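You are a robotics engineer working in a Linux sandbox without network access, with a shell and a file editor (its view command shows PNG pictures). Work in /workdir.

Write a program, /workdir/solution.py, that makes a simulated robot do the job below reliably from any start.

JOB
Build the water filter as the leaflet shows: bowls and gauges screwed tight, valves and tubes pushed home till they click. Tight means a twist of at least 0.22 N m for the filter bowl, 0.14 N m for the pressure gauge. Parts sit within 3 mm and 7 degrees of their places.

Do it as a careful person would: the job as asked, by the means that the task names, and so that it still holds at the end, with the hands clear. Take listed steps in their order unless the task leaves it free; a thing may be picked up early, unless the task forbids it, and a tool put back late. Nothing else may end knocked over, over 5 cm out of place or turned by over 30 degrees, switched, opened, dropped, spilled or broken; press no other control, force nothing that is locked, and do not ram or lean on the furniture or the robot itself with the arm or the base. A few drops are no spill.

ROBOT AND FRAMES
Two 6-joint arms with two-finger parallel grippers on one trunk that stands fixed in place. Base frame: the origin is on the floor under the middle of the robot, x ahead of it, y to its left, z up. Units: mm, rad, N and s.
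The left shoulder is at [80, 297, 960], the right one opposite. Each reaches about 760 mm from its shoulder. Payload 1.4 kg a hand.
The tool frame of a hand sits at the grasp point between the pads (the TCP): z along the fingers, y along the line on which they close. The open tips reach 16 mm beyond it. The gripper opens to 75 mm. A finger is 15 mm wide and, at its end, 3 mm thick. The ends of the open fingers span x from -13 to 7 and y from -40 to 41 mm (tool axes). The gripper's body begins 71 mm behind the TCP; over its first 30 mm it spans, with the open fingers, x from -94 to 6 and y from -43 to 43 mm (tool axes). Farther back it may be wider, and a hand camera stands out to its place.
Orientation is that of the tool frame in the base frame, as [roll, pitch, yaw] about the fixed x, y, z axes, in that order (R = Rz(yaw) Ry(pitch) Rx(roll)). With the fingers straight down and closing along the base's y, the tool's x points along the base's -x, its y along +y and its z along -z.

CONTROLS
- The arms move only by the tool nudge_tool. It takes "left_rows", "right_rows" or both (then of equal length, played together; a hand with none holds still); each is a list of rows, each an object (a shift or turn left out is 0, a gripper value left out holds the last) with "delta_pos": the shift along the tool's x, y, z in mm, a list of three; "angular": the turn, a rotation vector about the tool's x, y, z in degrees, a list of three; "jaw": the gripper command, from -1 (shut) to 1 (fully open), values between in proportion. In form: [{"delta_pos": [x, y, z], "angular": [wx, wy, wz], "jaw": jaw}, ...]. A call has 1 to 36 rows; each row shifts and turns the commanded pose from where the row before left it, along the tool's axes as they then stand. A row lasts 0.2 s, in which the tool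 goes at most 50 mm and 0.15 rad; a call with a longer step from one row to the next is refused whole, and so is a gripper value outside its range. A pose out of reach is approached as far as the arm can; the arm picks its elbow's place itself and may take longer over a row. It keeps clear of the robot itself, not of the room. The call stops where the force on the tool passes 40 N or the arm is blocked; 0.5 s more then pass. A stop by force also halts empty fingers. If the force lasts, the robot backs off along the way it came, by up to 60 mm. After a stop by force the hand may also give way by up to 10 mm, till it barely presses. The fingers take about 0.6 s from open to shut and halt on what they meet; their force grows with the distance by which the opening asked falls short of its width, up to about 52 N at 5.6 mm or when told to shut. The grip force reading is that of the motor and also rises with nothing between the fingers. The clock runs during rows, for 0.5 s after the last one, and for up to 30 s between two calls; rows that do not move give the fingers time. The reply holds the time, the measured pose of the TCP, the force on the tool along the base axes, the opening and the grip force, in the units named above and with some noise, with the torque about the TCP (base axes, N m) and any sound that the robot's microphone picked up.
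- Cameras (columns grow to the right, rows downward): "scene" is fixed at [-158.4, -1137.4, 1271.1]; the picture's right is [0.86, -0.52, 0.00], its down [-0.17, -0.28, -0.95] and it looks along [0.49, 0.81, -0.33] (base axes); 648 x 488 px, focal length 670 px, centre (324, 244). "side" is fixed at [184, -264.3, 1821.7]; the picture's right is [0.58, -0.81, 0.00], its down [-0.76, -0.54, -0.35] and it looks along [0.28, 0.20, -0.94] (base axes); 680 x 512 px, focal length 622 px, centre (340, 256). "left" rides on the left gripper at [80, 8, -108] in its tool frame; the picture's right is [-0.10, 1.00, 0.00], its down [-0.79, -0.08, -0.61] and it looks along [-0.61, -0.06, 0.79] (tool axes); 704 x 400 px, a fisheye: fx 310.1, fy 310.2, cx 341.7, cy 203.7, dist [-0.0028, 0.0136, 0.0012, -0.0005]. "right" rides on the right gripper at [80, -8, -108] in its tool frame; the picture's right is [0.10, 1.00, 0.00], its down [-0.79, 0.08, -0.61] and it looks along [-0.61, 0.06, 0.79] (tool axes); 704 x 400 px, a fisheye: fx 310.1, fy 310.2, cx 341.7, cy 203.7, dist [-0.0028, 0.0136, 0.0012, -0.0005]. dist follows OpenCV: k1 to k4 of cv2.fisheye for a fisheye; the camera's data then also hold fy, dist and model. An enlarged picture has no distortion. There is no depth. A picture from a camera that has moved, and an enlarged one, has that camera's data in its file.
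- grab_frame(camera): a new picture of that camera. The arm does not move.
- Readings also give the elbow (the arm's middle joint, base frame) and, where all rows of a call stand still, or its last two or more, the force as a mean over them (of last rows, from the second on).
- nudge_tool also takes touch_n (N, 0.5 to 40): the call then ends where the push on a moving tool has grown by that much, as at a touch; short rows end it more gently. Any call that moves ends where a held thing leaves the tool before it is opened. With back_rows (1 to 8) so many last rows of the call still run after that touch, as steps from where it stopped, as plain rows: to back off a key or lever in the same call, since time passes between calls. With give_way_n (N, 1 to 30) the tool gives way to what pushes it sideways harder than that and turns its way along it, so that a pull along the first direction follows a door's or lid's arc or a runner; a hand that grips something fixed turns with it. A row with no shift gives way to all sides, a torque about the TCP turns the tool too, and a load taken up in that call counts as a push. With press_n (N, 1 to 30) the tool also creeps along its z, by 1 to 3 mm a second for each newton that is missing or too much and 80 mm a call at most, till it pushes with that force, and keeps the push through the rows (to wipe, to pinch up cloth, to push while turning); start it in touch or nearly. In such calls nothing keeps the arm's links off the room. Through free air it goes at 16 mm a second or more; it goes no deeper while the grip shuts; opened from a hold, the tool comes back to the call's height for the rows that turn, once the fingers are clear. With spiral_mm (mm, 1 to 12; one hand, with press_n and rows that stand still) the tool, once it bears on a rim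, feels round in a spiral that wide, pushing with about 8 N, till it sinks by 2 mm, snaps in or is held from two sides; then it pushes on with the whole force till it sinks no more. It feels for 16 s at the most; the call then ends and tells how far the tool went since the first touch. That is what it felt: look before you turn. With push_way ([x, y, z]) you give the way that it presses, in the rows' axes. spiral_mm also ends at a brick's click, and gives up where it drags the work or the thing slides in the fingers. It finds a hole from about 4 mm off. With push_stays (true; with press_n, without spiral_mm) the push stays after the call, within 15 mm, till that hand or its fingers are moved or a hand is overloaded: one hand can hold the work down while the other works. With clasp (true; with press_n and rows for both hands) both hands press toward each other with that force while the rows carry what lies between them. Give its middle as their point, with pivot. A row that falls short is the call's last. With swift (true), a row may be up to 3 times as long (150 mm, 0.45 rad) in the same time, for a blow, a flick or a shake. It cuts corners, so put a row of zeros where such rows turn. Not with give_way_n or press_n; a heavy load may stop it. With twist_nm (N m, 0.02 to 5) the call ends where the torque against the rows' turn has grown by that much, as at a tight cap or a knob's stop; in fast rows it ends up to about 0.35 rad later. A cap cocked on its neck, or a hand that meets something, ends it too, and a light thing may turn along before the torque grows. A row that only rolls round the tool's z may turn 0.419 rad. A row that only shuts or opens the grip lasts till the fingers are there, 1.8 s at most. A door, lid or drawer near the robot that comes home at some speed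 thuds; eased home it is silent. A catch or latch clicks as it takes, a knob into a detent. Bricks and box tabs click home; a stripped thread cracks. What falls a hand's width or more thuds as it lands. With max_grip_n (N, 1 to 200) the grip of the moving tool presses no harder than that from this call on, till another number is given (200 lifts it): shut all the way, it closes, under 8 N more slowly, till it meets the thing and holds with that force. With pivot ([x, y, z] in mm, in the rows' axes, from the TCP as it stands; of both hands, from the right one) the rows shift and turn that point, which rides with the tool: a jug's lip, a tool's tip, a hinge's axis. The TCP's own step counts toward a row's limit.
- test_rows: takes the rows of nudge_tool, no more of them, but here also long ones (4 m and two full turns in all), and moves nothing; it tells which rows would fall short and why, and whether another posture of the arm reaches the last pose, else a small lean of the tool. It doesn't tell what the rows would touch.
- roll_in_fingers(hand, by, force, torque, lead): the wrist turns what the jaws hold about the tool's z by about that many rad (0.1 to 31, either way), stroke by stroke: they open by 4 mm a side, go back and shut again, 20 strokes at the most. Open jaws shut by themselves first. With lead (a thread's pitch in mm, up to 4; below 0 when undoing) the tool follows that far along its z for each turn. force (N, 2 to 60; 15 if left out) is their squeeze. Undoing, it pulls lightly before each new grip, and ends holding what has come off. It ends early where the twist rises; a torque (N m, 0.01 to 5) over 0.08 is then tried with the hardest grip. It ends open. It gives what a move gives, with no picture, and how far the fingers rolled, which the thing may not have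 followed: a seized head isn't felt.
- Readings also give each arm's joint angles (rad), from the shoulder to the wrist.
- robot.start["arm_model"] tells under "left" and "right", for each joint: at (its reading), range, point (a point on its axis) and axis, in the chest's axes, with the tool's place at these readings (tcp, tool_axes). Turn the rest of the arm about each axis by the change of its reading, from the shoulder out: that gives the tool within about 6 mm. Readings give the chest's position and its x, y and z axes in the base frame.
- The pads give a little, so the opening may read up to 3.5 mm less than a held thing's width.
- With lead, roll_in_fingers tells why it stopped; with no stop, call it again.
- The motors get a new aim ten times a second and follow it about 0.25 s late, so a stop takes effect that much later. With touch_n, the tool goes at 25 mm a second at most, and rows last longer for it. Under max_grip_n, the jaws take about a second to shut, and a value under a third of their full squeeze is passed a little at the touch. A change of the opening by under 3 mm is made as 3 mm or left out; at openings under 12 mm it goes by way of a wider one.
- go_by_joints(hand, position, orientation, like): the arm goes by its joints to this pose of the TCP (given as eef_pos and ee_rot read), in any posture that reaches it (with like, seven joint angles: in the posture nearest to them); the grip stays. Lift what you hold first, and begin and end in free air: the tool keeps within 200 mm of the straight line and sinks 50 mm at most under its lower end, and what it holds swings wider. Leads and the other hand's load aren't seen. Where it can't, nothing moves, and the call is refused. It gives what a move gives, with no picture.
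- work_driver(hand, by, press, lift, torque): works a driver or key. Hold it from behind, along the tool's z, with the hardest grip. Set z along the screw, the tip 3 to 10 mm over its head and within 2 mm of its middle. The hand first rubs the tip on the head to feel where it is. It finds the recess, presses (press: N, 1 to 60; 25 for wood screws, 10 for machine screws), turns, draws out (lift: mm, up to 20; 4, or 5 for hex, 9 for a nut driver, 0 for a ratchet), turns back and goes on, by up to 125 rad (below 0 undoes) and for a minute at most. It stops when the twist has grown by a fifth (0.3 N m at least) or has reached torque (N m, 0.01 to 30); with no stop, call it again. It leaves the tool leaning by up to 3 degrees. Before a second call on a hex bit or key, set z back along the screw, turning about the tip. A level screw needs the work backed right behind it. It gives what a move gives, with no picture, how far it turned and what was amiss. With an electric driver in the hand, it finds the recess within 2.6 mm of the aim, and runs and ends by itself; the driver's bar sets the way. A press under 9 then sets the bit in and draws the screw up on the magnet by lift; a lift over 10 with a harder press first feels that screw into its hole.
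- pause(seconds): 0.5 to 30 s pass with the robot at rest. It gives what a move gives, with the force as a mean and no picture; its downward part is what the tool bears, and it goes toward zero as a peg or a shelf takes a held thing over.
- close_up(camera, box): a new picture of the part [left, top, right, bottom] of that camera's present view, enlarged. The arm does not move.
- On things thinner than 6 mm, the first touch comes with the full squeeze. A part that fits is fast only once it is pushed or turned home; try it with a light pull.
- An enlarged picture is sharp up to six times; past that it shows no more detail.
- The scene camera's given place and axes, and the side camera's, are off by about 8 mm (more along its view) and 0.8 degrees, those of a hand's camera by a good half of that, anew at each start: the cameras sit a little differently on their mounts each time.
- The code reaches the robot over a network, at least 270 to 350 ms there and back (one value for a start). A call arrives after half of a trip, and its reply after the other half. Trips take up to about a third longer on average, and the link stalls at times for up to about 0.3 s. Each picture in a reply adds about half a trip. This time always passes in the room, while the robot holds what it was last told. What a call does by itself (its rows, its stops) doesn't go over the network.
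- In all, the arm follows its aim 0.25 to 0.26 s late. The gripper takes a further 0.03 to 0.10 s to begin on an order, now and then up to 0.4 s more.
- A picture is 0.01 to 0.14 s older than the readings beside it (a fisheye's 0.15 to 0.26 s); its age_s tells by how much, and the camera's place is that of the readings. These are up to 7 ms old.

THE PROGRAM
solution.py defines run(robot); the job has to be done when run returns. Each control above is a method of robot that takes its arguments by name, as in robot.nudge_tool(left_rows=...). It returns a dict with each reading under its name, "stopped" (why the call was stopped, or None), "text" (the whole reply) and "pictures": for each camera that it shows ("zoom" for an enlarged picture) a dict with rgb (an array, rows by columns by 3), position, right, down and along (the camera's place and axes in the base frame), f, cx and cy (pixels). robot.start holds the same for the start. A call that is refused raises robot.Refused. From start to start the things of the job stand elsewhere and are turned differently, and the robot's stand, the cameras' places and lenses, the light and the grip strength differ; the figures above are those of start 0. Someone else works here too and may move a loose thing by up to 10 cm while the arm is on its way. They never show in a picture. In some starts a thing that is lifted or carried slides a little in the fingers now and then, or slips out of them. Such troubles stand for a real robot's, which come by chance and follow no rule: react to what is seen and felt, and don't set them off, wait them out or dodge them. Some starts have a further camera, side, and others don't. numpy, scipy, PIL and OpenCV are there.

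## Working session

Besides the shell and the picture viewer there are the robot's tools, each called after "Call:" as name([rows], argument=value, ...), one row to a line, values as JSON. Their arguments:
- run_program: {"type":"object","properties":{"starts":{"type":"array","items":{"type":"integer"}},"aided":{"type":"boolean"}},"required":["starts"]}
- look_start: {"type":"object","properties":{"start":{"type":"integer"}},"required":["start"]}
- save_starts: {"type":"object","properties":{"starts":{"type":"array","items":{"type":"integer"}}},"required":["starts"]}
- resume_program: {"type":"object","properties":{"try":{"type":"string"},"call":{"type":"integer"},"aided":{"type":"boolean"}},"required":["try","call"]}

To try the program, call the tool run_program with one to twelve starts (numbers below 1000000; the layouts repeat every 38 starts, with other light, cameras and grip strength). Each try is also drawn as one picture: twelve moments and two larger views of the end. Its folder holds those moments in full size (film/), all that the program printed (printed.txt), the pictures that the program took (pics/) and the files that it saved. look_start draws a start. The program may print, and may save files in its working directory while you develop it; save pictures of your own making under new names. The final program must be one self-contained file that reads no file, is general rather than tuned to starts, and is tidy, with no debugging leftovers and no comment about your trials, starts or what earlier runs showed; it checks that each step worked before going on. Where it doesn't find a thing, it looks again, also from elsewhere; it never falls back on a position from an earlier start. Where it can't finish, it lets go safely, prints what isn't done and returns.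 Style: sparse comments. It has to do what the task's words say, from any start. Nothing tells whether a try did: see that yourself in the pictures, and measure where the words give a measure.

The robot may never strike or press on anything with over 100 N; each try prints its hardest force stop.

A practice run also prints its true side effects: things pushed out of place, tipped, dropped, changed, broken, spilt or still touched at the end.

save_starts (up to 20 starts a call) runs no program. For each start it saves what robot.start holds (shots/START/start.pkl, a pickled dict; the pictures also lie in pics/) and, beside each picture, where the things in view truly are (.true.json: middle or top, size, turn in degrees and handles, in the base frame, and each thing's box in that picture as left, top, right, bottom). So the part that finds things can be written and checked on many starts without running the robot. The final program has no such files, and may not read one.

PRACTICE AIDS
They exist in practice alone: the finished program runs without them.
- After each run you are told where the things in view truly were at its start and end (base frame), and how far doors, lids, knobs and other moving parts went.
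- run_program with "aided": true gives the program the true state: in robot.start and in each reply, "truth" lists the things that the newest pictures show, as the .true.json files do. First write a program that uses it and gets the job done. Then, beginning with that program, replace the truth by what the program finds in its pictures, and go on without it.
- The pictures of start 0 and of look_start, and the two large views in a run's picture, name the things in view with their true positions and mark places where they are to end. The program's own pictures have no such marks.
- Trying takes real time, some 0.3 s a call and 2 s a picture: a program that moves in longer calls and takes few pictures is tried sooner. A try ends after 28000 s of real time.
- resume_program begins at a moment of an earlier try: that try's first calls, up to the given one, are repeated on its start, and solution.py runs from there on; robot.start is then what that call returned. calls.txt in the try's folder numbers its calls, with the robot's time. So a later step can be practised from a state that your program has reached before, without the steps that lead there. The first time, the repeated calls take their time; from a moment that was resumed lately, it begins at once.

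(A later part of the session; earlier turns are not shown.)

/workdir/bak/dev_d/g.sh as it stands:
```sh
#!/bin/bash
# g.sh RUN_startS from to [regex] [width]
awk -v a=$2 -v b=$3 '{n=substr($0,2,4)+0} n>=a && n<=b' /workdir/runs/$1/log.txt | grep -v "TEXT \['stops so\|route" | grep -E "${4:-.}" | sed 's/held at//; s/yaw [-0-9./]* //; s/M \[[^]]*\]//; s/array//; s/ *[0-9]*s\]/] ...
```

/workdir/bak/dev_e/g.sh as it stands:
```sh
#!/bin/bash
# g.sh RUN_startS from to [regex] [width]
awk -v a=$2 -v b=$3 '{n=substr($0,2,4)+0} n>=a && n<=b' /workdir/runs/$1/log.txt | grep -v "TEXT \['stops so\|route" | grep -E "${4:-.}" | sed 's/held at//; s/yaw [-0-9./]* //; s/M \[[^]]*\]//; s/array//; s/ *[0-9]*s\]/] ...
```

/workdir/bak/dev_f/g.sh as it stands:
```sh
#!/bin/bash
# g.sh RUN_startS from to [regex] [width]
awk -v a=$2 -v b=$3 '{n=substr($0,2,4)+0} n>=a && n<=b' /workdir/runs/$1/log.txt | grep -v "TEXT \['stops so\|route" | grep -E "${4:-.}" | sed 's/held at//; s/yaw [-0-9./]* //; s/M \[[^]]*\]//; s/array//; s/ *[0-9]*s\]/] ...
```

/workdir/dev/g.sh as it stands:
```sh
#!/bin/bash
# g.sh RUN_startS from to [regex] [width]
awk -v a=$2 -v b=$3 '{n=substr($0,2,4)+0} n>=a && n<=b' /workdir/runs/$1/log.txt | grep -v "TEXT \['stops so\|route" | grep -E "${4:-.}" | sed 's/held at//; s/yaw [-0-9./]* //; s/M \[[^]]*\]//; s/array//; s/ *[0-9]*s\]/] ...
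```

Call:
run_program(starts=[152,157], aided=true)

```text
start 152: the program ran to its end; ended at 549 s after 260 calls; force stops 0; side effects: none; picture: runs/062_start152/film.png
truly, at the start (base frame, mm): bowl gasket middle [415.0, 73.0, 755.0], turned -90.0 degrees; sediment cartridge middle [530.0, 405.0, 782.0], turned 81.0 degrees; bowl gasket middle [415.0, -15.0, 755.0], turned -90.0 degrees; carbon cartridge middle [364.0, 328.0, 782.0], turned 160.0 degrees; bowl gasket middle [415.0, -103.0, 755.0], turned -90.0 degrees; polishing cartridge middle [474.0, 238.0, 782.0], turned -152.0 degrees; filter bowl middle [761.0, -331.0, 767.0], turned 51.0 degrees; filter bowl middle [372.0, -457.0, 767.0], turned 25.0 degrees; filter bowl middle [429.0, -338.0, 767.0], turned -175.0 degrees; pressure gauge middle [401.0, 182.0, 757.0], turned 7.0 degrees; inlet valve middle [576.0, 281.0, 751.0], turned -152.0 degrees; inlet tube middle [492.0, -380.0, 781.0], turned -90.0 degrees; pressure gauge middle [632.0, 356.0, 757.0], turned 103.0 degrees; outlet valve middle [481.0, -471.0, 751.0], turned 135.0 degrees; outlet tube middle [548.0, -380.0, 781.0], turned -90.0 degrees
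truly, at the end (base frame, mm): bowl gasket middle [396.0, 64.0, 754.0], turned -88.0 degrees; sediment cartridge middle [530.0, 405.0, 782.0], turned 81.0 degrees; bowl gasket middle [415.0, -15.0, 755.0], turned -90.0 degrees; carbon cartridge middle [364.0, 328.0, 782.0], turned 160.0 degrees; bowl gasket middle [414.0, -103.0, 755.0], turned -90.0 degrees; polishing cartridge middle [474.0, 238.0, 782.0], turned -152.0 degrees; filter bowl middle [538.0, -288.0, 767.0], turned 62.0 degrees; filter bowl middle [372.0, -457.0, 767.0], turned 25.0 degrees; filter bowl middle [430.0, -341.0, 767.0], turned -88.0 degrees; pressure gauge middle [486.0, 85.0, 760.0], turned 164.0 degrees; inlet valve middle [576.0, 281.0, 751.0], turned -152.0 degrees; inlet tube middle [424.0, -259.0, 746.0], turned -60.0 degrees; pressure gauge middle [632.0, 356.0, 757.0], turned 103.0 degrees; outlet valve middle [413.0, -110.0, 767.0], turned 135.0 degrees; outlet tube middle [548.0, -380.0, 781.0], turned -90.0 degrees; leaflet middle [738.0, -8.0, 873.0], turned -89.0 degrees
Trying again: no grip.
Trying again: no grip.
Trying again: no grip.
Trying again: no grip.
Trying again: no grip.
Trying again: no grip.

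start 157: the program ran to its end; ended at 2136 s after 856 calls; force stops 0; side effects: sink bowl1 on the floor; picture: runs/062_start157/film.png
truly, at the start (base frame, mm): bowl gasket middle [415.0, 123.0, 755.0], turned -90.0 degrees; sediment cartridge middle [544.0, 292.0, 782.0], turned -32.0 degrees; bowl gasket middle [415.0, 35.0, 755.0], turned -90.0 degrees; carbon cartridge middle [439.0, 212.0, 782.0], turned -110.0 degrees; bowl gasket middle [415.0, -53.0, 755.0], turned -90.0 degrees; polishing cartridge middle [445.0, 320.0, 782.0], turned 108.0 degrees; filter bowl middle [394.0, -354.0, 767.0], turned 74.0 degrees; filter bowl middle [559.0, -236.0, 767.0], turned 102.0 degrees; filter bowl middle [488.0, -391.0, 767.0], turned -26.0 degrees; pressure gauge middle [552.0, 487.0, 757.0], turned 52.0 degrees; inlet valve middle [462.0, 392.0, 751.0], turned -118.0 degrees; inlet tube middle [492.0, -330.0, 781.0], turned -90.0 degrees; pressure gauge middle [634.0, 335.0, 757.0], turned -124.0 degrees; outlet valve middle [646.0, -396.0, 751.0], turned 30.0 degrees; outlet tube middle [548.0, -330.0, 781.0], turned -90.0 degrees
truly, at the end (base frame, mm): bowl gasket middle [474.0, 96.0, 768.0], turned 27.0 degrees; sediment cartridge middle [544.0, 292.0, 782.0], turned -32.0 degrees; bowl gasket middle [415.0, 35.0, 755.0], turned -90.0 degrees; carbon cartridge middle [439.0, 212.0, 782.0], turned -110.0 degrees; bowl gasket middle [415.0, -53.0, 755.0], turned -90.0 degrees; polishing cartridge middle [445.0, 320.0, 782.0], turned 108.0 degrees; filter bowl middle [394.0, -354.0, 767.0], turned 74.0 degrees; filter bowl middle [-864.0, -1867.0, 27.0], turned 76.0 degrees; filter bowl middle [488.0, -391.0, 767.0], turned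 -26.0 degrees; pressure gauge middle [552.0, 487.0, 757.0], turned 52.0 degrees; inlet valve middle [462.0, 392.0, 751.0], turned -118.0 degrees; inlet tube middle [517.0, -234.0, 746.0], turned -90.0 degrees; pressure gauge middle [486.0, 129.0, 757.0], turned -29.0 degrees; outlet valve middle [411.0, -53.0, 768.0], turned 47.0 degrees; outlet tube middle [548.0, -330.0, 781.0], turned -90.0 degrees
Trying again: the fingers missed the gauge.
Trying again: no grip.
Trying again: no grip.
```

```bash
cd /workdir; for s in 152 157; do echo == $s; dev/g.sh 062_start$s 50 999 "anytake|TAKEN|DROPPED|FOUND|TROUBLE|put |NUDG" 140; done
```

```text
== 152
[ 60] anytake gauge c1.0 left h26 t0 255
[ 74] TAKEN [-167.7 195.5 28.5] lean [2.9 1.4] err [ 0.2 -2.1 1.5] tilt 3.2/1
[ 77] DROPPED gauge [-150. 100. 35.]
[ 107] FOUND gauge 28 calls True (([-123., 171., 19.]), 'err [ 1.8 -3.1 0.2] tilt 177.9/180')
[ 107] anytake gauge c1.0 left h19 t180 180
[ 124] TAKEN [-125.4 172.7 53.3] lean [-6.5 1.3] err [ 1.7 -0.9 -4.6] tilt 173.3/179
[ 126] NUDGED bowl gasket [-150. 88. 15.] by [-19. -9. -1.] tilt 23
[ 127] NUDGED pressure gauge [-92. 105. 20.] by [13. -5. 0.] tilt 90
[ 127] DROPPED gauge [-30. 112. 62.]
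[ 132] FOUND gauge 3 calls False (([-77., 102., 20.]), 'err [ 1.6 0.1 -0.2] tilt 89.4/90')
[ 132] TROUBLE Trouble no grip
[ 134] TROUBLE Trouble no grip
[ 136] anytake bowl c2.4 right h64 t135 330
[ 152] TAKEN [ 156.4 -363.8 45.9] lean [35.8 44.7] err [ 4.1 -1.2 1.9] tilt 90.9/92
[ 156] NUDGED filter bowl [-123. -259. 27.] by [ 2. -10. 0.] tilt 91
[ 156] NUDGED filter bowl [-136. -323. 27.] by [ 0. -1. 0.] tilt 91
[ 156] DROPPED bowl [-150. -150. 30.]
[ 163] FOUND bowl 3 calls False (([-122., -270., 27.]), 'err [ 0.2 -1.1 -0.3] tilt 91.9/91')
[ 163] anytake bowl c1.8 right h124 t90 0
[ 175] NUDGED filter bowl [-136. -324. 27.] by [ 1. -2. 0.] tilt 91
[ 176] TAKEN [-186.2 -277. 53. ] lean [57. 5.8] err [ 0.9 -1.6 -0.3] tilt 92.1/91
[ 179] DROPPED bowl [ -60. -250. 25.]
[ 186] FOUND bowl 3 calls False (([ -75., -207., 27.]), 'err [ 2.6 -1.3 -0.3] tilt 91.6/91')
[ 186] anytake bowl c1.2 right h64 t135 0
[ 200] TAKEN [-140. -214.5 54.1] lean [56.8 7.5] err [ 1.9 0.8 -0.1] tilt 92.0/92
[ 208] put bowl [ -24.5 -270.2 27. ]
[ 208] anytake inlet tube c1.0 right h62 t0 0
[ 220] TAKEN [ -74.7 -366.2 30.3] lean [0.1 0.2] err [ 0.4 -2. 1.8] tilt 0.3/1
[ 223] DROPPED inlet tube [-110. -230. 25.]
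[ 228] FOUND inlet tube 3 calls False (([-138., -244., 6.]), 'err [ 2.9 0. -0.3] tilt 89.6/90')
[ 228] TROUBLE Trouble no grip
[ 230] TROUBLE Trouble no grip
[ 232] anytake outlet valve c1.2 right h8 t130 120
[ 245] TAKEN [-100.9 -476.2 38.3] lean [40.8 40.2] err [ 2.2 -4.4 2.1] tilt 90.4/90
[ 249] DROPPED outlet valve [-150. -90. 30.]
[ 256] FOUND outlet valve 5 calls False (([-142., -93., 9.]), 'err [ 4.9 7.2 -13.5] tilt 90.3/95')
[ 256] TROUBLE Trouble no grip
[ 258] TROUBLE Trouble no grip
== 157
[ 59] anytake gauge c1.1 left h26 t30 0
[ 74] TAKEN [ 63.3 300.1 21.7] lean [1.7 0. ] err [-1.2 1.1 0.7] tilt 1.7/1
[ 78] NUDGED bowl gasket [-97. 79. 22.] by [0. 0. 0.] tilt 135
[ 78] DROPPED gauge [-150. 100. 35.]
[ 181] FOUND gauge 101 calls True (([-78., 93., 17.]), 'err [ 0.9 2.1 -1.3] tilt 178.6/180')
[ 185] anytake gauge c11.3 left h19 t210 150
[ 194] NUDGED bowl gasket [-97. 79. 22.] by [ 0. -4. 3.] tilt 122
[ 195] NUDGED bowl gasket [-97. 75. 25.] by [ 6. -16. 2.] tilt 90
[ 196] NUDGED bowl gasket [-91. 59. 27.] by [-1. 2. 1.] tilt 91
[ 197] TROUBLE Trouble the fingers missed the gauge
[ 198] NUDGED bowl gasket [-92. 61. 28.] by [1. 0. 0.] tilt 90
[ 201] anytake bowl c1.4 right h64 t-60 165
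[ 214] TAKEN [ 4.4 -334.8 52.1] lean [-11.9 56. ] err [ 1.2 -0.7 1. ] tilt 91.0/91
[ 217] DROPPED bowl [-150. -150. 30.]
[ 286] NOTFOUND bowl 65 calls True 
[ 359] anytake inlet tube c1.0 right h62 t0 75
[ 371] TAKEN [ -75.3 -365.7 30. ] lean [ 0.7 -0.6] err [ 0.2 -1.1 1.5] tilt 0.9/1
[ 374] DROPPED inlet tube [-110. -230. 25.]
[ 449] FOUND inlet tube 73 calls False (([-121., -198., 6.]), 'err [-0.7 -2.9 0.3] tilt 89.4/90')
[ 524] anytake inlet tube c1.8 right h55 t120 0
[ 536] TAKEN [-113.5 -232.5 34. ] lean [-11.8 56.1] err [0.8 0.2 0.5] tilt 90.8/90
[ 543] put inlet tube [ -47.1 -269. 6.3]
[ 617] anytake outlet valve c1.5 right h8 t130 120
[ 629] TAKEN [ 65.2 -413. 36.2] lean [ 28.2 -49.9] err [-1.9 -2.9 2. ] tilt 90.5/91
[ 633] DROPPED outlet valve [-150. -90. 30.]
[ 708] FOUND outlet valve 73 calls False (([-159., -112., 10.]), 'err [ -0.1 -18.7 -14.2] tilt 91.8/91')
[ 780] TROUBLE Trouble no grip
[ 854] TROUBLE Trouble no grip
```

View /workdir/runs/062_start157/film.png

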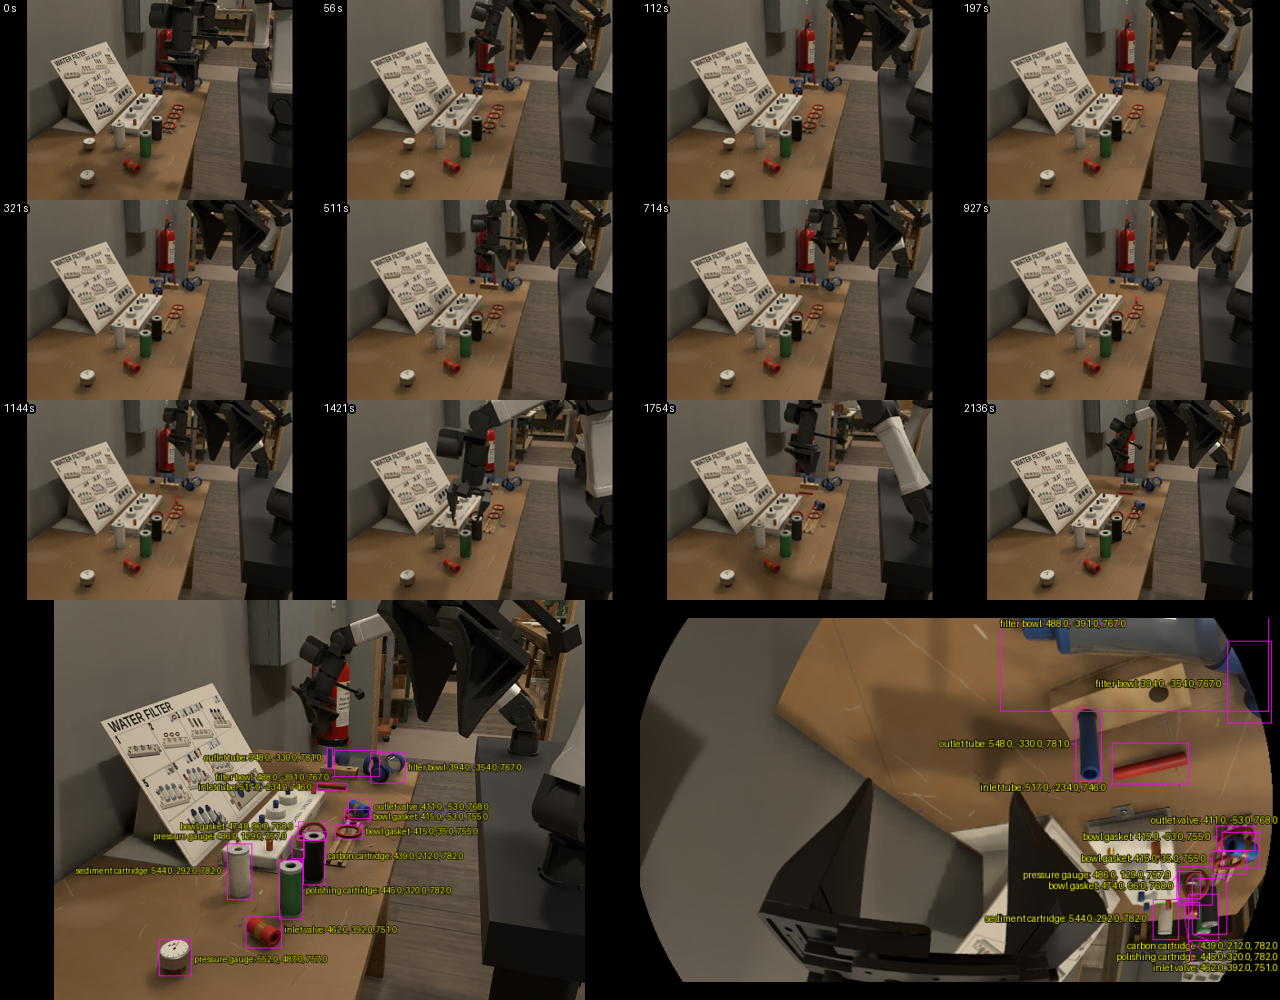

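```bash
cd /workdir; dev/g.sh 062_start152 77 107 "see" 100 | head; ls runs/062_start152/rec | awk '{n=$1+0} n>77 && n<108' | tr '\n' ' '; python3 dev/show.py 062_start152 3 0.6 81 107 132 062_start157:82 062_start157:181 256
```

```text
[ 82] see gauge False 
[ 85] see gauge False 
[ 107] see gauge True (([-123.2, 170.9, 18.7]), 'err [ 1.8 -3.1 0.2] tilt 177.9/180')
0081.pkl 0082.pkl 0084.pkl 0085.pkl 0088.pkl 0091.pkl 0093.pkl 0096.pkl 0098.pkl 0101.pkl 0103.pkl 0106.pkl 0107.pkl 
```

View /tmp/m.png

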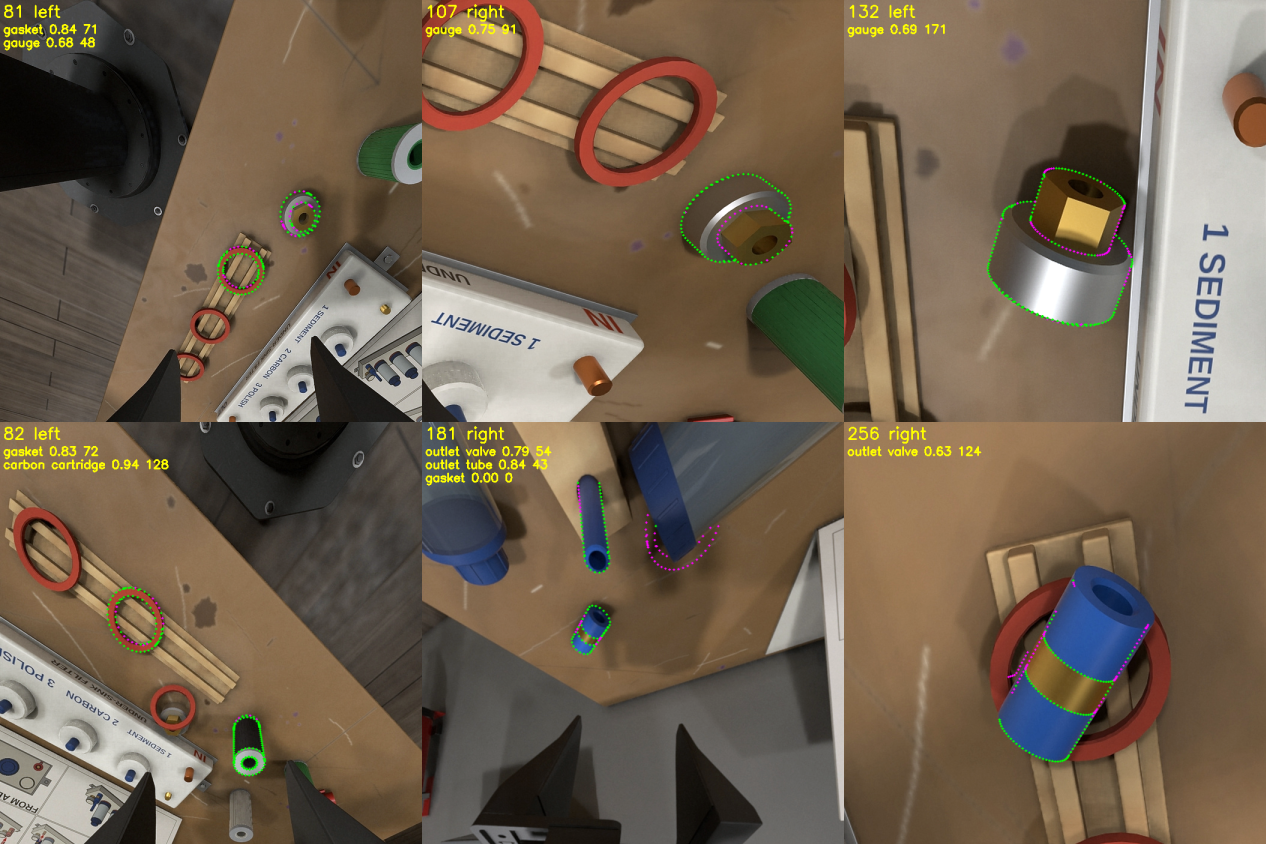

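```bash
cd /workdir/dev; wc -l p*.py | head -30; cat p0_base.py p1_vision.py
```

```text
   103 p0_base.py
   347 p1_vision.py
    56 p2_kin.py
   162 p3_things.py
   247 p4_arm.py
   350 p5_bench.py
   191 p6_plan.py
   155 p7_hand.py
   250 p8_job.py
    38 pl1.py
    20 pl10.py
    16 pl2.py
     6 pl3.py
    12 pl4.py
     6 pl5.py
    28 pl6.py
    19 pl7.py
    26 pl8.py
    14 pl9.py
  2046 total
"""Builds the water filter: gaskets, cartridges, bowls, gauges, valves, tubes. Units are mm, rad and N."""
import collections
import contextlib
import copy
import functools
import itertools

import cv2
import numpy as np
from scipy.spatial import ConvexHull
from scipy.spatial.transform import Rotation

DEG = np.pi / 180
X, Y, Z = np.eye(3)
BENCH_X, BENCH_Y = (-255, 295), (-550, 550)


class Trouble(Exception):
    """A step did not work out; the caller looks again and retries."""


# ---------------------------------------------------------------- poses

def unit(v):
    v = np.asarray(v, float)
    return v / np.maximum(np.linalg.norm(v, axis=-1, keepdims=True), 1e-12)


def norm(v):
    return np.linalg.norm(v, axis=-1)


def wrap(a):
    return (a + np.pi) % (2 * np.pi) - np.pi


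def shift(x=0.0, y=0.0, z=0.0):
    p = np.stack(np.broadcast_arrays(x, y, z), -1)
    T = np.tile(np.eye(4), p.shape[:-1] + (1, 1))
    T[..., :3, 3] = p
    return T


def turn(axis, a):
    a = np.asarray(a, float)
    i, j = (axis + 1) % 3, (axis + 2) % 3
    T = np.tile(np.eye(4), a.shape + (1, 1))
    T[..., i, i] = T[..., j, j] = np.cos(a)
    T[..., j, i], T[..., i, j] = np.sin(a), -np.sin(a)
    return T


def rx(a):
    return turn(0, a)


def ry(a):
    return turn(1, a)


def rz(a):
    return turn(2, a)


def inv(T):
    return np.linalg.inv(T)


def apply(T, p):
    return np.asarray(p, float) @ np.swapaxes(T[..., :3, :3], -1, -2) + (T[:3, 3] if T.ndim == 2 else T[..., None, :3, 3])


def motion(d, pivot=(0, 0, 0)):
    """The pose change of a shift d[:3] and a rotation vector d[3:] about the pivot."""
    T = np.tile(np.eye(4), d.shape[:-1] + (1, 1))
    T[..., :3, :3] = Rotation.from_rotvec(d[..., 3:]).as_matrix()
    T[..., :3, 3] = d[..., :3] + pivot - T[..., :3, :3] @ pivot
    return T


def between(A, B):
    """Shift and rotation vector, in outer axes, that take pose A to pose B."""
    turned = Rotation.from_matrix(B[..., :3, :3] @ np.swapaxes(A[..., :3, :3], -1, -2))
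    return np.concatenate([B[..., :3, 3] - A[..., :3, 3], turned.as_rotvec()], -1)


def moved(T, d):
    return motion(np.asarray(d, float), T[:3, 3]) @ T


def spread(mm, deg, axes=None):
    """Covariance of a pose change, from standard deviations along the given axes."""
    S = np.diag(np.r_[np.broadcast_to(mm, 3), np.broadcast_to(deg, 3) * DEG] ** 2.0)
    if axes is None:
        return S
    B = np.kron(np.eye(2), axes[:3, :3])
    return B @ S @ B.T


def grid(*axes):
    return [a.ravel() for a in np.meshgrid(*axes, indexing='ij')]


# ---------------------------------------------------------------- shapes

# log(red / green), log(blue / green), log(brightness)
PAINT = {k: np.array(v) for k, v in dict(
    white=(0, 0, 5.25), steel=(0, 0.02, 4.6), grey=(-0.01, 0.04, 4.9), dark=(0.05, -0.05, 3.3), bench=(0.2, -0.23, 4.55),
    wood=(0.16, -0.27, 4.9), blue=(-0.25, 0.45, 4.15), azure=(-0.42, 0.6, 4.35), red=(1.05, -0.15, 4.1),
    rubber=(0.82, -0.17, 4.4), green=(-0.66, -0.48, 3.9), copper=(0.53, -0.57, 4.25), brass=(0.2, -0.61, 4.6),
    glass=(-0.04, 0.08, 4.35), case=(0.12, -0.19, 4.2), nut=(0.36, -0.95, 3.9),
    paper=(0.03, -0.04, 4.8), any=(0.08, -0.09, 4.6)).items()}
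WEIGHT, SHADE, FAINT = np.array([1, 1, 0.25], np.float32), (0.1, -0.05), 0.2


class Rod:
    """A cylinder or ring along z; seen tells how plainly its edges show."""

    def __init__(self, r, z0, z1, paint, at=(0, 0), bore=0.0, seen=1):
        self.r, self.z0, self.z1, self.bore, self.seen = r, z0, z1, bore, seen
        self.at, self.paint = np.array([*at, 0.0]), PAINT[paint]
        self.middle, self.radius = self.at + Z * (z0 + z1) / 2, np.hypot(r, (z1 - z0) / 2)

    def hit(self, eye, rays):
        o = eye - self.at
        a = rays[:, 0] ** 2 + rays[:, 1] ** 2 + 1e-12
        mid = -(rays[:, :2] @ o[:2]) / a
        miss = o[:2] @ o[:2] - a * mid ** 2
        half = np.sqrt(np.maximum(self.r ** 2 - miss, 0) / a)
        ends = (np.array([[self.z0], [self.z1]]) - o[2]) / (rays[:, 2] + 1e-12)
        near, far = np.maximum(mid - half, ends.min(0)), np.minimum(mid + half, ends.max(0))
        if self.bore:
            half = np.sqrt(np.maximum(self.bore ** 2 - miss, 0) / a)
            near = np.where(abs(near - mid) < half, mid + half, near)
        return np.where((near < far) & (near > 0), near, np.inf)

    def outline(self, eye, step):
        """Points on edges that may show, with their tangents and outward directions."""
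        parts = []
        for r, side in ((self.r, 1), (self.bore, -1)):
            if r:
                a = np.linspace(0, 2 * np.pi, int(np.clip(6.3 * r / step, 16, 72)), endpoint=False)
                out = np.c_[np.cos(a), np.sin(a), 0 * a]
                parts += [np.c_[self.at + r * out + z * Z, np.cross(Z, out), side * out] for z in (self.z0, self.z1)]
        o, length = eye - self.at, self.z1 - self.z0
        if norm(o[:2]) > self.r and length > 3:
            n = int(np.clip(length / step, 4, 30))
            z = self.z0 + (np.arange(n)[:, None] + 0.5) / n * length
            for side in (1, -1):
                a = np.arctan2(o[1], o[0]) + side * np.arccos(self.r / norm(o[:2]))
                out = np.array([np.cos(a), np.sin(a), 0])
                parts.append(np.c_[self.at + self.r * out + z * Z, np.tile(np.r_[Z, out], (n, 1))])
        return np.vstack(parts)

    def gap(self, p):
        a = np.hypot(p[..., 0] - self.at[0], p[..., 1] - self.at[1]) - self.r
        b = np.maximum(self.z0 - p[..., 2], p[..., 2] - self.z1)
        return np.hypot(np.maximum(a, 0), np.maximum(b, 0)) + np.minimum(np.maximum(a, b), 0)


class Block:
    """A convex solid given by its corners."""

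    def __init__(self, corners, paint, seen=1):
        c = self.corners = np.array(corners, float)
        hull = ConvexHull(c)
        self.planes = np.unique(hull.equations.round(5), axis=0)
        self.paint, self.seen, self.edges = PAINT[paint], seen, []
        self.middle = c.mean(0)
        self.radius = norm(c - self.middle).max()
        for i, others in enumerate(hull.neighbors):
            for k, j in enumerate(others):
                m, n = hull.equations[[i, j], :3]
                if i < j and m @ n < 0.9999:
                    self.edges.append((*c[np.delete(hull.simplices[i], k)], m, n))

    def hit(self, eye, rays):
        rate = rays @ self.planes[:, :3].T + 1e-12
        t = -(self.planes @ np.r_[eye, 1]) / rate
        near, far = np.where(rate < 0, t, -np.inf).max(1), np.where(rate > 0, t, np.inf).min(1)
        return np.where((near < far) & (near > 0), near, np.inf)

    def outline(self, eye, step):
        parts = [np.zeros((0, 9))]
        for a, b, m, n in self.edges:
            if ((eye - a) @ m) * ((eye - a) @ n) < 0:
                k = int(np.clip(norm(b - a) / step, 2, 40))
                u = (np.arange(k)[:, None] + 0.5) / k
                parts.append(np.c_[a + u * (b - a), np.tile(np.r_[unit(b - a), m + n], (k, 1))])
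        return np.vstack(parts)

    def gap(self, p):
        return (p @ self.planes[:, :3].T + self.planes[:, 3]).max(-1)


def box(x, y, z, paint, seen=1):
    return Block(list(itertools.product(x, y, z)), paint, seen)


class Body:
    """Solids that share one pose; the hull is what must not be touched."""

    def __init__(self, solids, T=None, hull=None):
        self.solids, self.T, self.hull = solids, T, hull or solids
        self.middle = np.mean([s.middle for s in self.hull], 0)
        self.radius = max(norm(s.middle - self.middle) + s.radius for s in self.hull)

    def at(self, T):
        return Body(self.solids, T, self.hull)

    @property
    def centre(self):
        return apply(self.T, self.middle)

    def gap(self, points):
        p = apply(inv(self.T), points)
        return np.min([s.gap(p) for s in self.hull], 0)


def cast(eye, rays, bodies, ground='bench'):
    """Distance and paint of what each ray meets first, and whether it passes through glass."""
    depth = np.where(rays[:, 2] < 0, (-5 - eye[2]) / np.minimum(rays[:, 2], -1e-6), 1e6)
    end = eye + rays * depth[:, None]
    inside = (end[:, :1] > BENCH_X[0]) & (end[:, :1] < BENCH_X[1]) & (abs(end[:, 1:2]) < BENCH_Y[1])
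    paint, glass, depth = np.where(inside, PAINT[ground], PAINT['any']), np.full(len(rays), np.inf), depth + 30
    for body in bodies:
        v = body.centre - eye
        some = np.flatnonzero(v @ v - (rays @ v) ** 2 < body.radius ** 2)
        if len(some):
            o, d = apply(inv(body.T), eye), rays[some] @ body.T[:3, :3]
            for solid in body.solids:
                t = solid.hit(o, d)
                if solid.paint is PAINT['glass']:
                    glass[some] = np.minimum(glass[some], t)
                else:
                    nearer = t < depth[some]
                    depth[some[nearer]], paint[some[nearer]] = t[nearer], solid.paint
    return depth, paint, glass < depth


# ---------------------------------------------------------------- seeing

def tint(rgb):
    v = np.log(rgb + np.float32(8))
    return np.stack([v[..., 0] - v[..., 1], v[..., 2] - v[..., 1], (v[..., 0] + v[..., 1] + v[..., 2]) / 3], -1)


def sample(image, uv):
    uv = np.ascontiguousarray(uv, np.float32)
    return cv2.remap(image, uv, None, cv2.INTER_LINEAR, borderMode=cv2.BORDER_REPLICATE)


def hue_miss(seen, paint):
    """Squared distance of tints from a paint, whose colour may fade in the shade."""
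    a, b = (seen[..., k] - paint[..., k] for k in (0, 1))
    u, v = (SHADE[k] - paint[..., k] for k in (0, 1))
    fade = np.clip((a * u + b * v) / (u * u + v * v), 0, np.clip(paint[..., 2] - seen[..., 2], 0, 0.65))
    return (a - fade * u) ** 2 + (b - fade * v) ** 2


def leeway(paint):
    """Strong colours vary more, and so does the hue of a dark one."""
    return 0.25 * norm(paint[..., :2]) + 0.12 * (paint[..., 2] < 3.6)


def likeness(inner, outer, paint, behind):
    """How well (0 to 1) the tints on both sides of an edge fit the expected ones."""
    want, got = ((paint - behind) * WEIGHT).astype(np.float32), (inner - outer) * WEIGHT
    along = np.einsum('...i,...i->...', got, want)
    size = np.sqrt(np.einsum('...i,...i->...', got, got)) + 1e-6
    full, slack = norm(want), (0.14 + 1.2 * leeway(paint)) ** 2
    # between like paints any step will do
    way = np.where(full < FAINT, 0.7, np.clip(along / (full * size + 1e-9), 0, 1))
    return way * np.minimum(size / (0.55 * np.maximum(full, 0.06)), 1) * np.exp(-hue_miss(inner, paint) / (2 * slack))


def closeness(seen, paint):
    """How well (0 to 1) tints suit a paint."""
    slack = 0.09 + leeway(paint)
    return np.exp(-hue_miss(seen, paint) / (2 * slack ** 2) - (seen[..., 2] - paint[..., 2]) ** 2 / 0.9).astype(np.float32)


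class Fit:
    """A pose change about a pivot, the share and number of edge points that agree, and its information."""

    def __init__(self, step=np.zeros(6), share=0.0, count=0, info=np.zeros((6, 6)), pull=np.zeros(6)):
        self.step, self.share, self.count, self.info, self.pull = step, share, count, info, pull
        self.strain = step @ (pull - info @ step)


class View:
    """An undistorted picture and the pose of its camera."""

    def __init__(self, picture, T, balance=1.0, ground='bench'):
        self.ground, self.contrast = ground, FAINT
        self.f, self.centre, self.T = picture['f'], np.array([picture['cx'], picture['cy']]), T
        self.rgb, self.balance = cv2.GaussianBlur(picture['rgb'].astype(np.float32), (0, 0), 0.8), 1.0
        self.size = np.array(self.rgb.shape[1::-1])
        self.recolour(balance)

    def recolour(self, gains):
        self.rgb, self.balance = self.rgb * np.float32(gains), self.balance * gains
        self.tint = tint(self.rgb)

    def pixel(self, points):
        p = apply(inv(self.T), points)
        return self.centre + self.f * p[..., :2] / np.maximum(p[..., 2:], 1.0)

    def shows(self, uv, border=4):
        return np.all((uv > border) & (uv < self.size - 1 - border), -1)

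    def rays(self, uv):
        d = (np.asarray(uv, float) - self.centre) / self.f
        return unit(np.concatenate([d, np.ones_like(d[..., :1])], -1) @ self.T[:3, :3].T)

    def on_level(self, uv, z):
        d = self.rays(uv)
        return self.T[:3, 3] + d * (z - self.T[2, 3]) / np.minimum(d[..., 2:], -1e-3)

    def edges(self, bodies, others, spacing=6):
        """The bodies' visible edges: points, outward directions, their paint and the paint behind."""
        eye, rows = self.T[:3, 3], [np.zeros((0, 13))]
        for body in bodies:
            o, R = apply(inv(body.T), eye), body.T[:3, :3]
            for solid in body.solids:
                if solid.seen:
                    e = solid.outline(o, spacing * norm(o - solid.middle) / self.f)
                    rows.append(np.c_[apply(body.T, e[:, :3]), e[:, 3:6] @ R.T, e[:, 6:] @ R.T,
                                      np.tile([*solid.paint, solid.seen], (len(e), 1))])
        rows = np.vstack(rows)
        points, tangent, out, paint, seen = np.split(rows[self.shows(self.pixel(rows[:, :3]))], [3, 6, 9, 12], 1)
        far = norm(points - eye)
        side = unit(np.cross(points - eye, tangent))
        side *= np.sign(np.sum(side * out, 1))[:, None]
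        beside = points + side * np.maximum(0.5, 1.5 * far / self.f)[:, None]
        rays = unit(np.vstack([beside, points - 0.002 * side]) - eye)
        depth, behind, veiled = cast(eye, rays, [*bodies, *others], self.ground)
        depth, behind, veiled = depth.reshape(2, -1), behind[:len(points)], veiled.reshape(2, -1, 1)
        behind = np.where(veiled[0], 0.3 * behind + 0.7 * PAINT['glass'], behind)
        keep = (depth[0] > far - 4) & (depth[1] > far - 3) & ~veiled[1, :, 0] & (norm((paint - behind) * WEIGHT * seen) > self.contrast)
        return points[keep], side[keep], paint[keep], behind[keep]

    def flow(self, points, pivot):
        """Pixel motion of points for small pose changes about the pivot."""
        R = self.T[:3, :3]
        p = (points - self.T[:3, 3]) @ R
        A = (R.T[:2] - p[:, :2, None] / p[:, 2, None, None] * R.T[2]) * (self.f / p[:, 2, None, None])
        return np.concatenate([A, np.cross((points - pivot)[:, None], A)], 2)

    def match(self, uv, normal, paint, behind, width):
        inner, outer = sample(self.tint, uv - width * normal), sample(self.tint, uv + width * normal)
        return likeness(inner, outer, paint, behind) * self.shows(uv, 1)

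    def search(self, bodies, others, pivot, prior):
        """A coarse pose change, found by sampling the prior and narrowing down."""
        points, side, paint, behind = self.edges(bodies, others)
        if len(points) < 10:
            return np.zeros(6)
        rng = np.random.default_rng(0)
        some = rng.permutation(len(points))[:160]
        points, side, paint, behind = points[some], side[some], paint[some], behind[some]
        uv, J = self.pixel(points), self.flow(points, pivot)
        normal = unit(self.pixel(points + 0.1 * side) - uv)
        root = np.linalg.cholesky(prior + 1e-12 * np.eye(6))
        reach = np.sqrt(np.mean(np.sum((J @ root) ** 2, 2)))
        best, scale, count = np.zeros((1, 6)), 1.2, 2500
        while True:
            tries = np.vstack([best, best[rng.integers(len(best), size=count)]
                               + scale * rng.standard_normal((count, 6)) @ root.T])
            at = uv + (tries @ J.reshape(-1, 6).T).reshape(len(tries), -1, 2)
            score = self.match(at, normal, paint, behind, np.clip(0.4 * reach * scale, 2.5, 10)).mean(1)
            score -= 0.002 * np.sum(np.linalg.solve(root, tries.T) ** 2, 0)
            best, scale, count = tries[np.argsort(-score)[:12]], scale * 0.55, 600
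            if reach * scale < 1.5:
                return best[0]

    def offsets(self, points, side, paint, behind, reach):
        """How far (pixels, outward) the picture's edges lie from the expected ones, and how alike they are."""
        uv = self.pixel(points)
        normal = unit(self.pixel(points + 0.1 * side) - uv)
        s = np.arange(-reach - 4, reach + 4.1)
        line, along = uv[:, None] + s[:, None] * normal[:, None], normal[:, None, ::-1] * [1, -1]
        rgb = sum(sample(self.rgb, line + k * along) for k in (-1, 0, 1)) / 3
        t = tint(rgb)
        like = likeness(t[:, 1:-7], t[:, 7:-1], paint[:, None], behind[:, None])
        slope = rgb[:, 2:] - rgb[:, :-2]
        sharp = norm((t[:, 5:-3] - t[:, 3:-5]) * WEIGHT)
        k = np.argmax(like ** 2 * np.sqrt(sharp) * np.exp(-0.5 * (s[4:-4] / reach) ** 2), 1)
        i = np.arange(len(k))
        near = k[:, None] + np.arange(7)
        rise = np.einsum('nkc,nc->nk', slope[i[:, None], near], rgb[i, k + 7] - rgb[i, k + 1])
        rise = np.maximum(rise - 0.35 * rise.max(1, keepdims=True), 0) + 1e-9
        return np.sum(rise * s[near + 1], 1) / rise.sum(1), like[i, k], normal

    def agreement(self, body, others):
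        """How many of the body's edge points should show, and how many do."""
        edges = self.edges([body], others, 3)
        if len(edges[0]) == 0:
            return 0, 0.0
        off, like, _ = self.offsets(*edges, 4)
        return len(off), np.sum(np.minimum(2 * like, 1) * np.exp(-off ** 2 / 6))

    def cover(self, body, others):
        """What share of the body is in view, and how well the colours there suit it."""
        eye, u = self.T[:3, 3], np.linspace(-1, 1, 44)
        ahead = unit(body.centre - eye)
        side = unit(np.cross(ahead, self.T[:3, 1]))
        points = body.centre + body.radius * np.c_[*grid(u, u)] @ [side, np.cross(ahead, side)]
        rays, uv = unit(points - eye), self.pixel(points)
        (own, paint, glass), bare = cast(eye, rays, [body]), cast(eye, rays, [])[0]
        depth, _, veiled = cast(eye, rays, others)
        whole = (own < bare) & ~glass
        shown = whole & (own < depth + 3) & ~veiled & self.shows(uv)
        if shown.sum() < 10:
            return 0.0, 0.0
        return shown.sum() / whole.sum(), np.minimum(1.5 * closeness(sample(self.tint, uv[None, shown])[0], paint[shown]), 1).mean()

    def unexplained(self, bodies):
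        """Where (0 to 1) the picture shows something else than these bodies."""
        seen = self.tint[2::4, 2::4]
        v, u = grid(*(2 + 4.0 * np.arange(n) for n in seen.shape[:2]))
        eye, rays = self.T[:3, 3], self.rays(np.c_[u, v])
        depth, paint, _ = cast(eye, rays, bodies)
        known = (depth < cast(eye, rays, [])[0]) * np.minimum(2 * closeness(seen.reshape(-1, 3), paint), 1)
        return cv2.resize(1 - cv2.dilate(known.reshape(seen.shape[:2]), np.ones((3, 3))), tuple(self.size))

    def fit(self, bodies, others, pivot, prior):
        """The common pose change that lays the bodies' edges onto the picture's."""
        d = self.search(bodies, others, pivot, prior)
        stiff = inv(prior + 1e-12 * np.eye(6))
        for reach in (9, 6, 4, 3):
            change = motion(d, pivot)
            points, side, paint, behind = self.edges([b.at(change @ b.T) for b in bodies], others)
            if len(points) < 10:
                return Fit()
            off, like, normal = self.offsets(points, side, paint, behind, reach)
            J = np.einsum('ni,nij->nj', normal, self.flow(points, pivot + d[:3]))
            step, swell = np.zeros(6), 0.0
            for soft in np.maximum(reach * np.array([0.6, 0.4, 0.25, 0.2]), 0.7):
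                w = (like > 0.25) * like / (1 + ((off - J @ step - swell) / soft) ** 2) ** 2 / 2.0
                # all edges may also seem a little swollen or shrunk
                share = w / (w.sum() + 1 / 0.3 ** 2)
                A = w[:, None] * J - np.outer(share, w @ J)
                step = np.linalg.solve(A.T @ J + stiff, A.T @ off - stiff @ d)
                swell = share @ (off - J @ step)
            d = d + step
        good = (abs(off - J @ step - swell) < 1.3 + 0.2 * self.f / norm(points - self.T[:3, 3])) & (like > 0.35)
        return Fit(d, good.mean(), int(good.sum()), A.T @ J, (A.T @ J + stiff) @ d)
```

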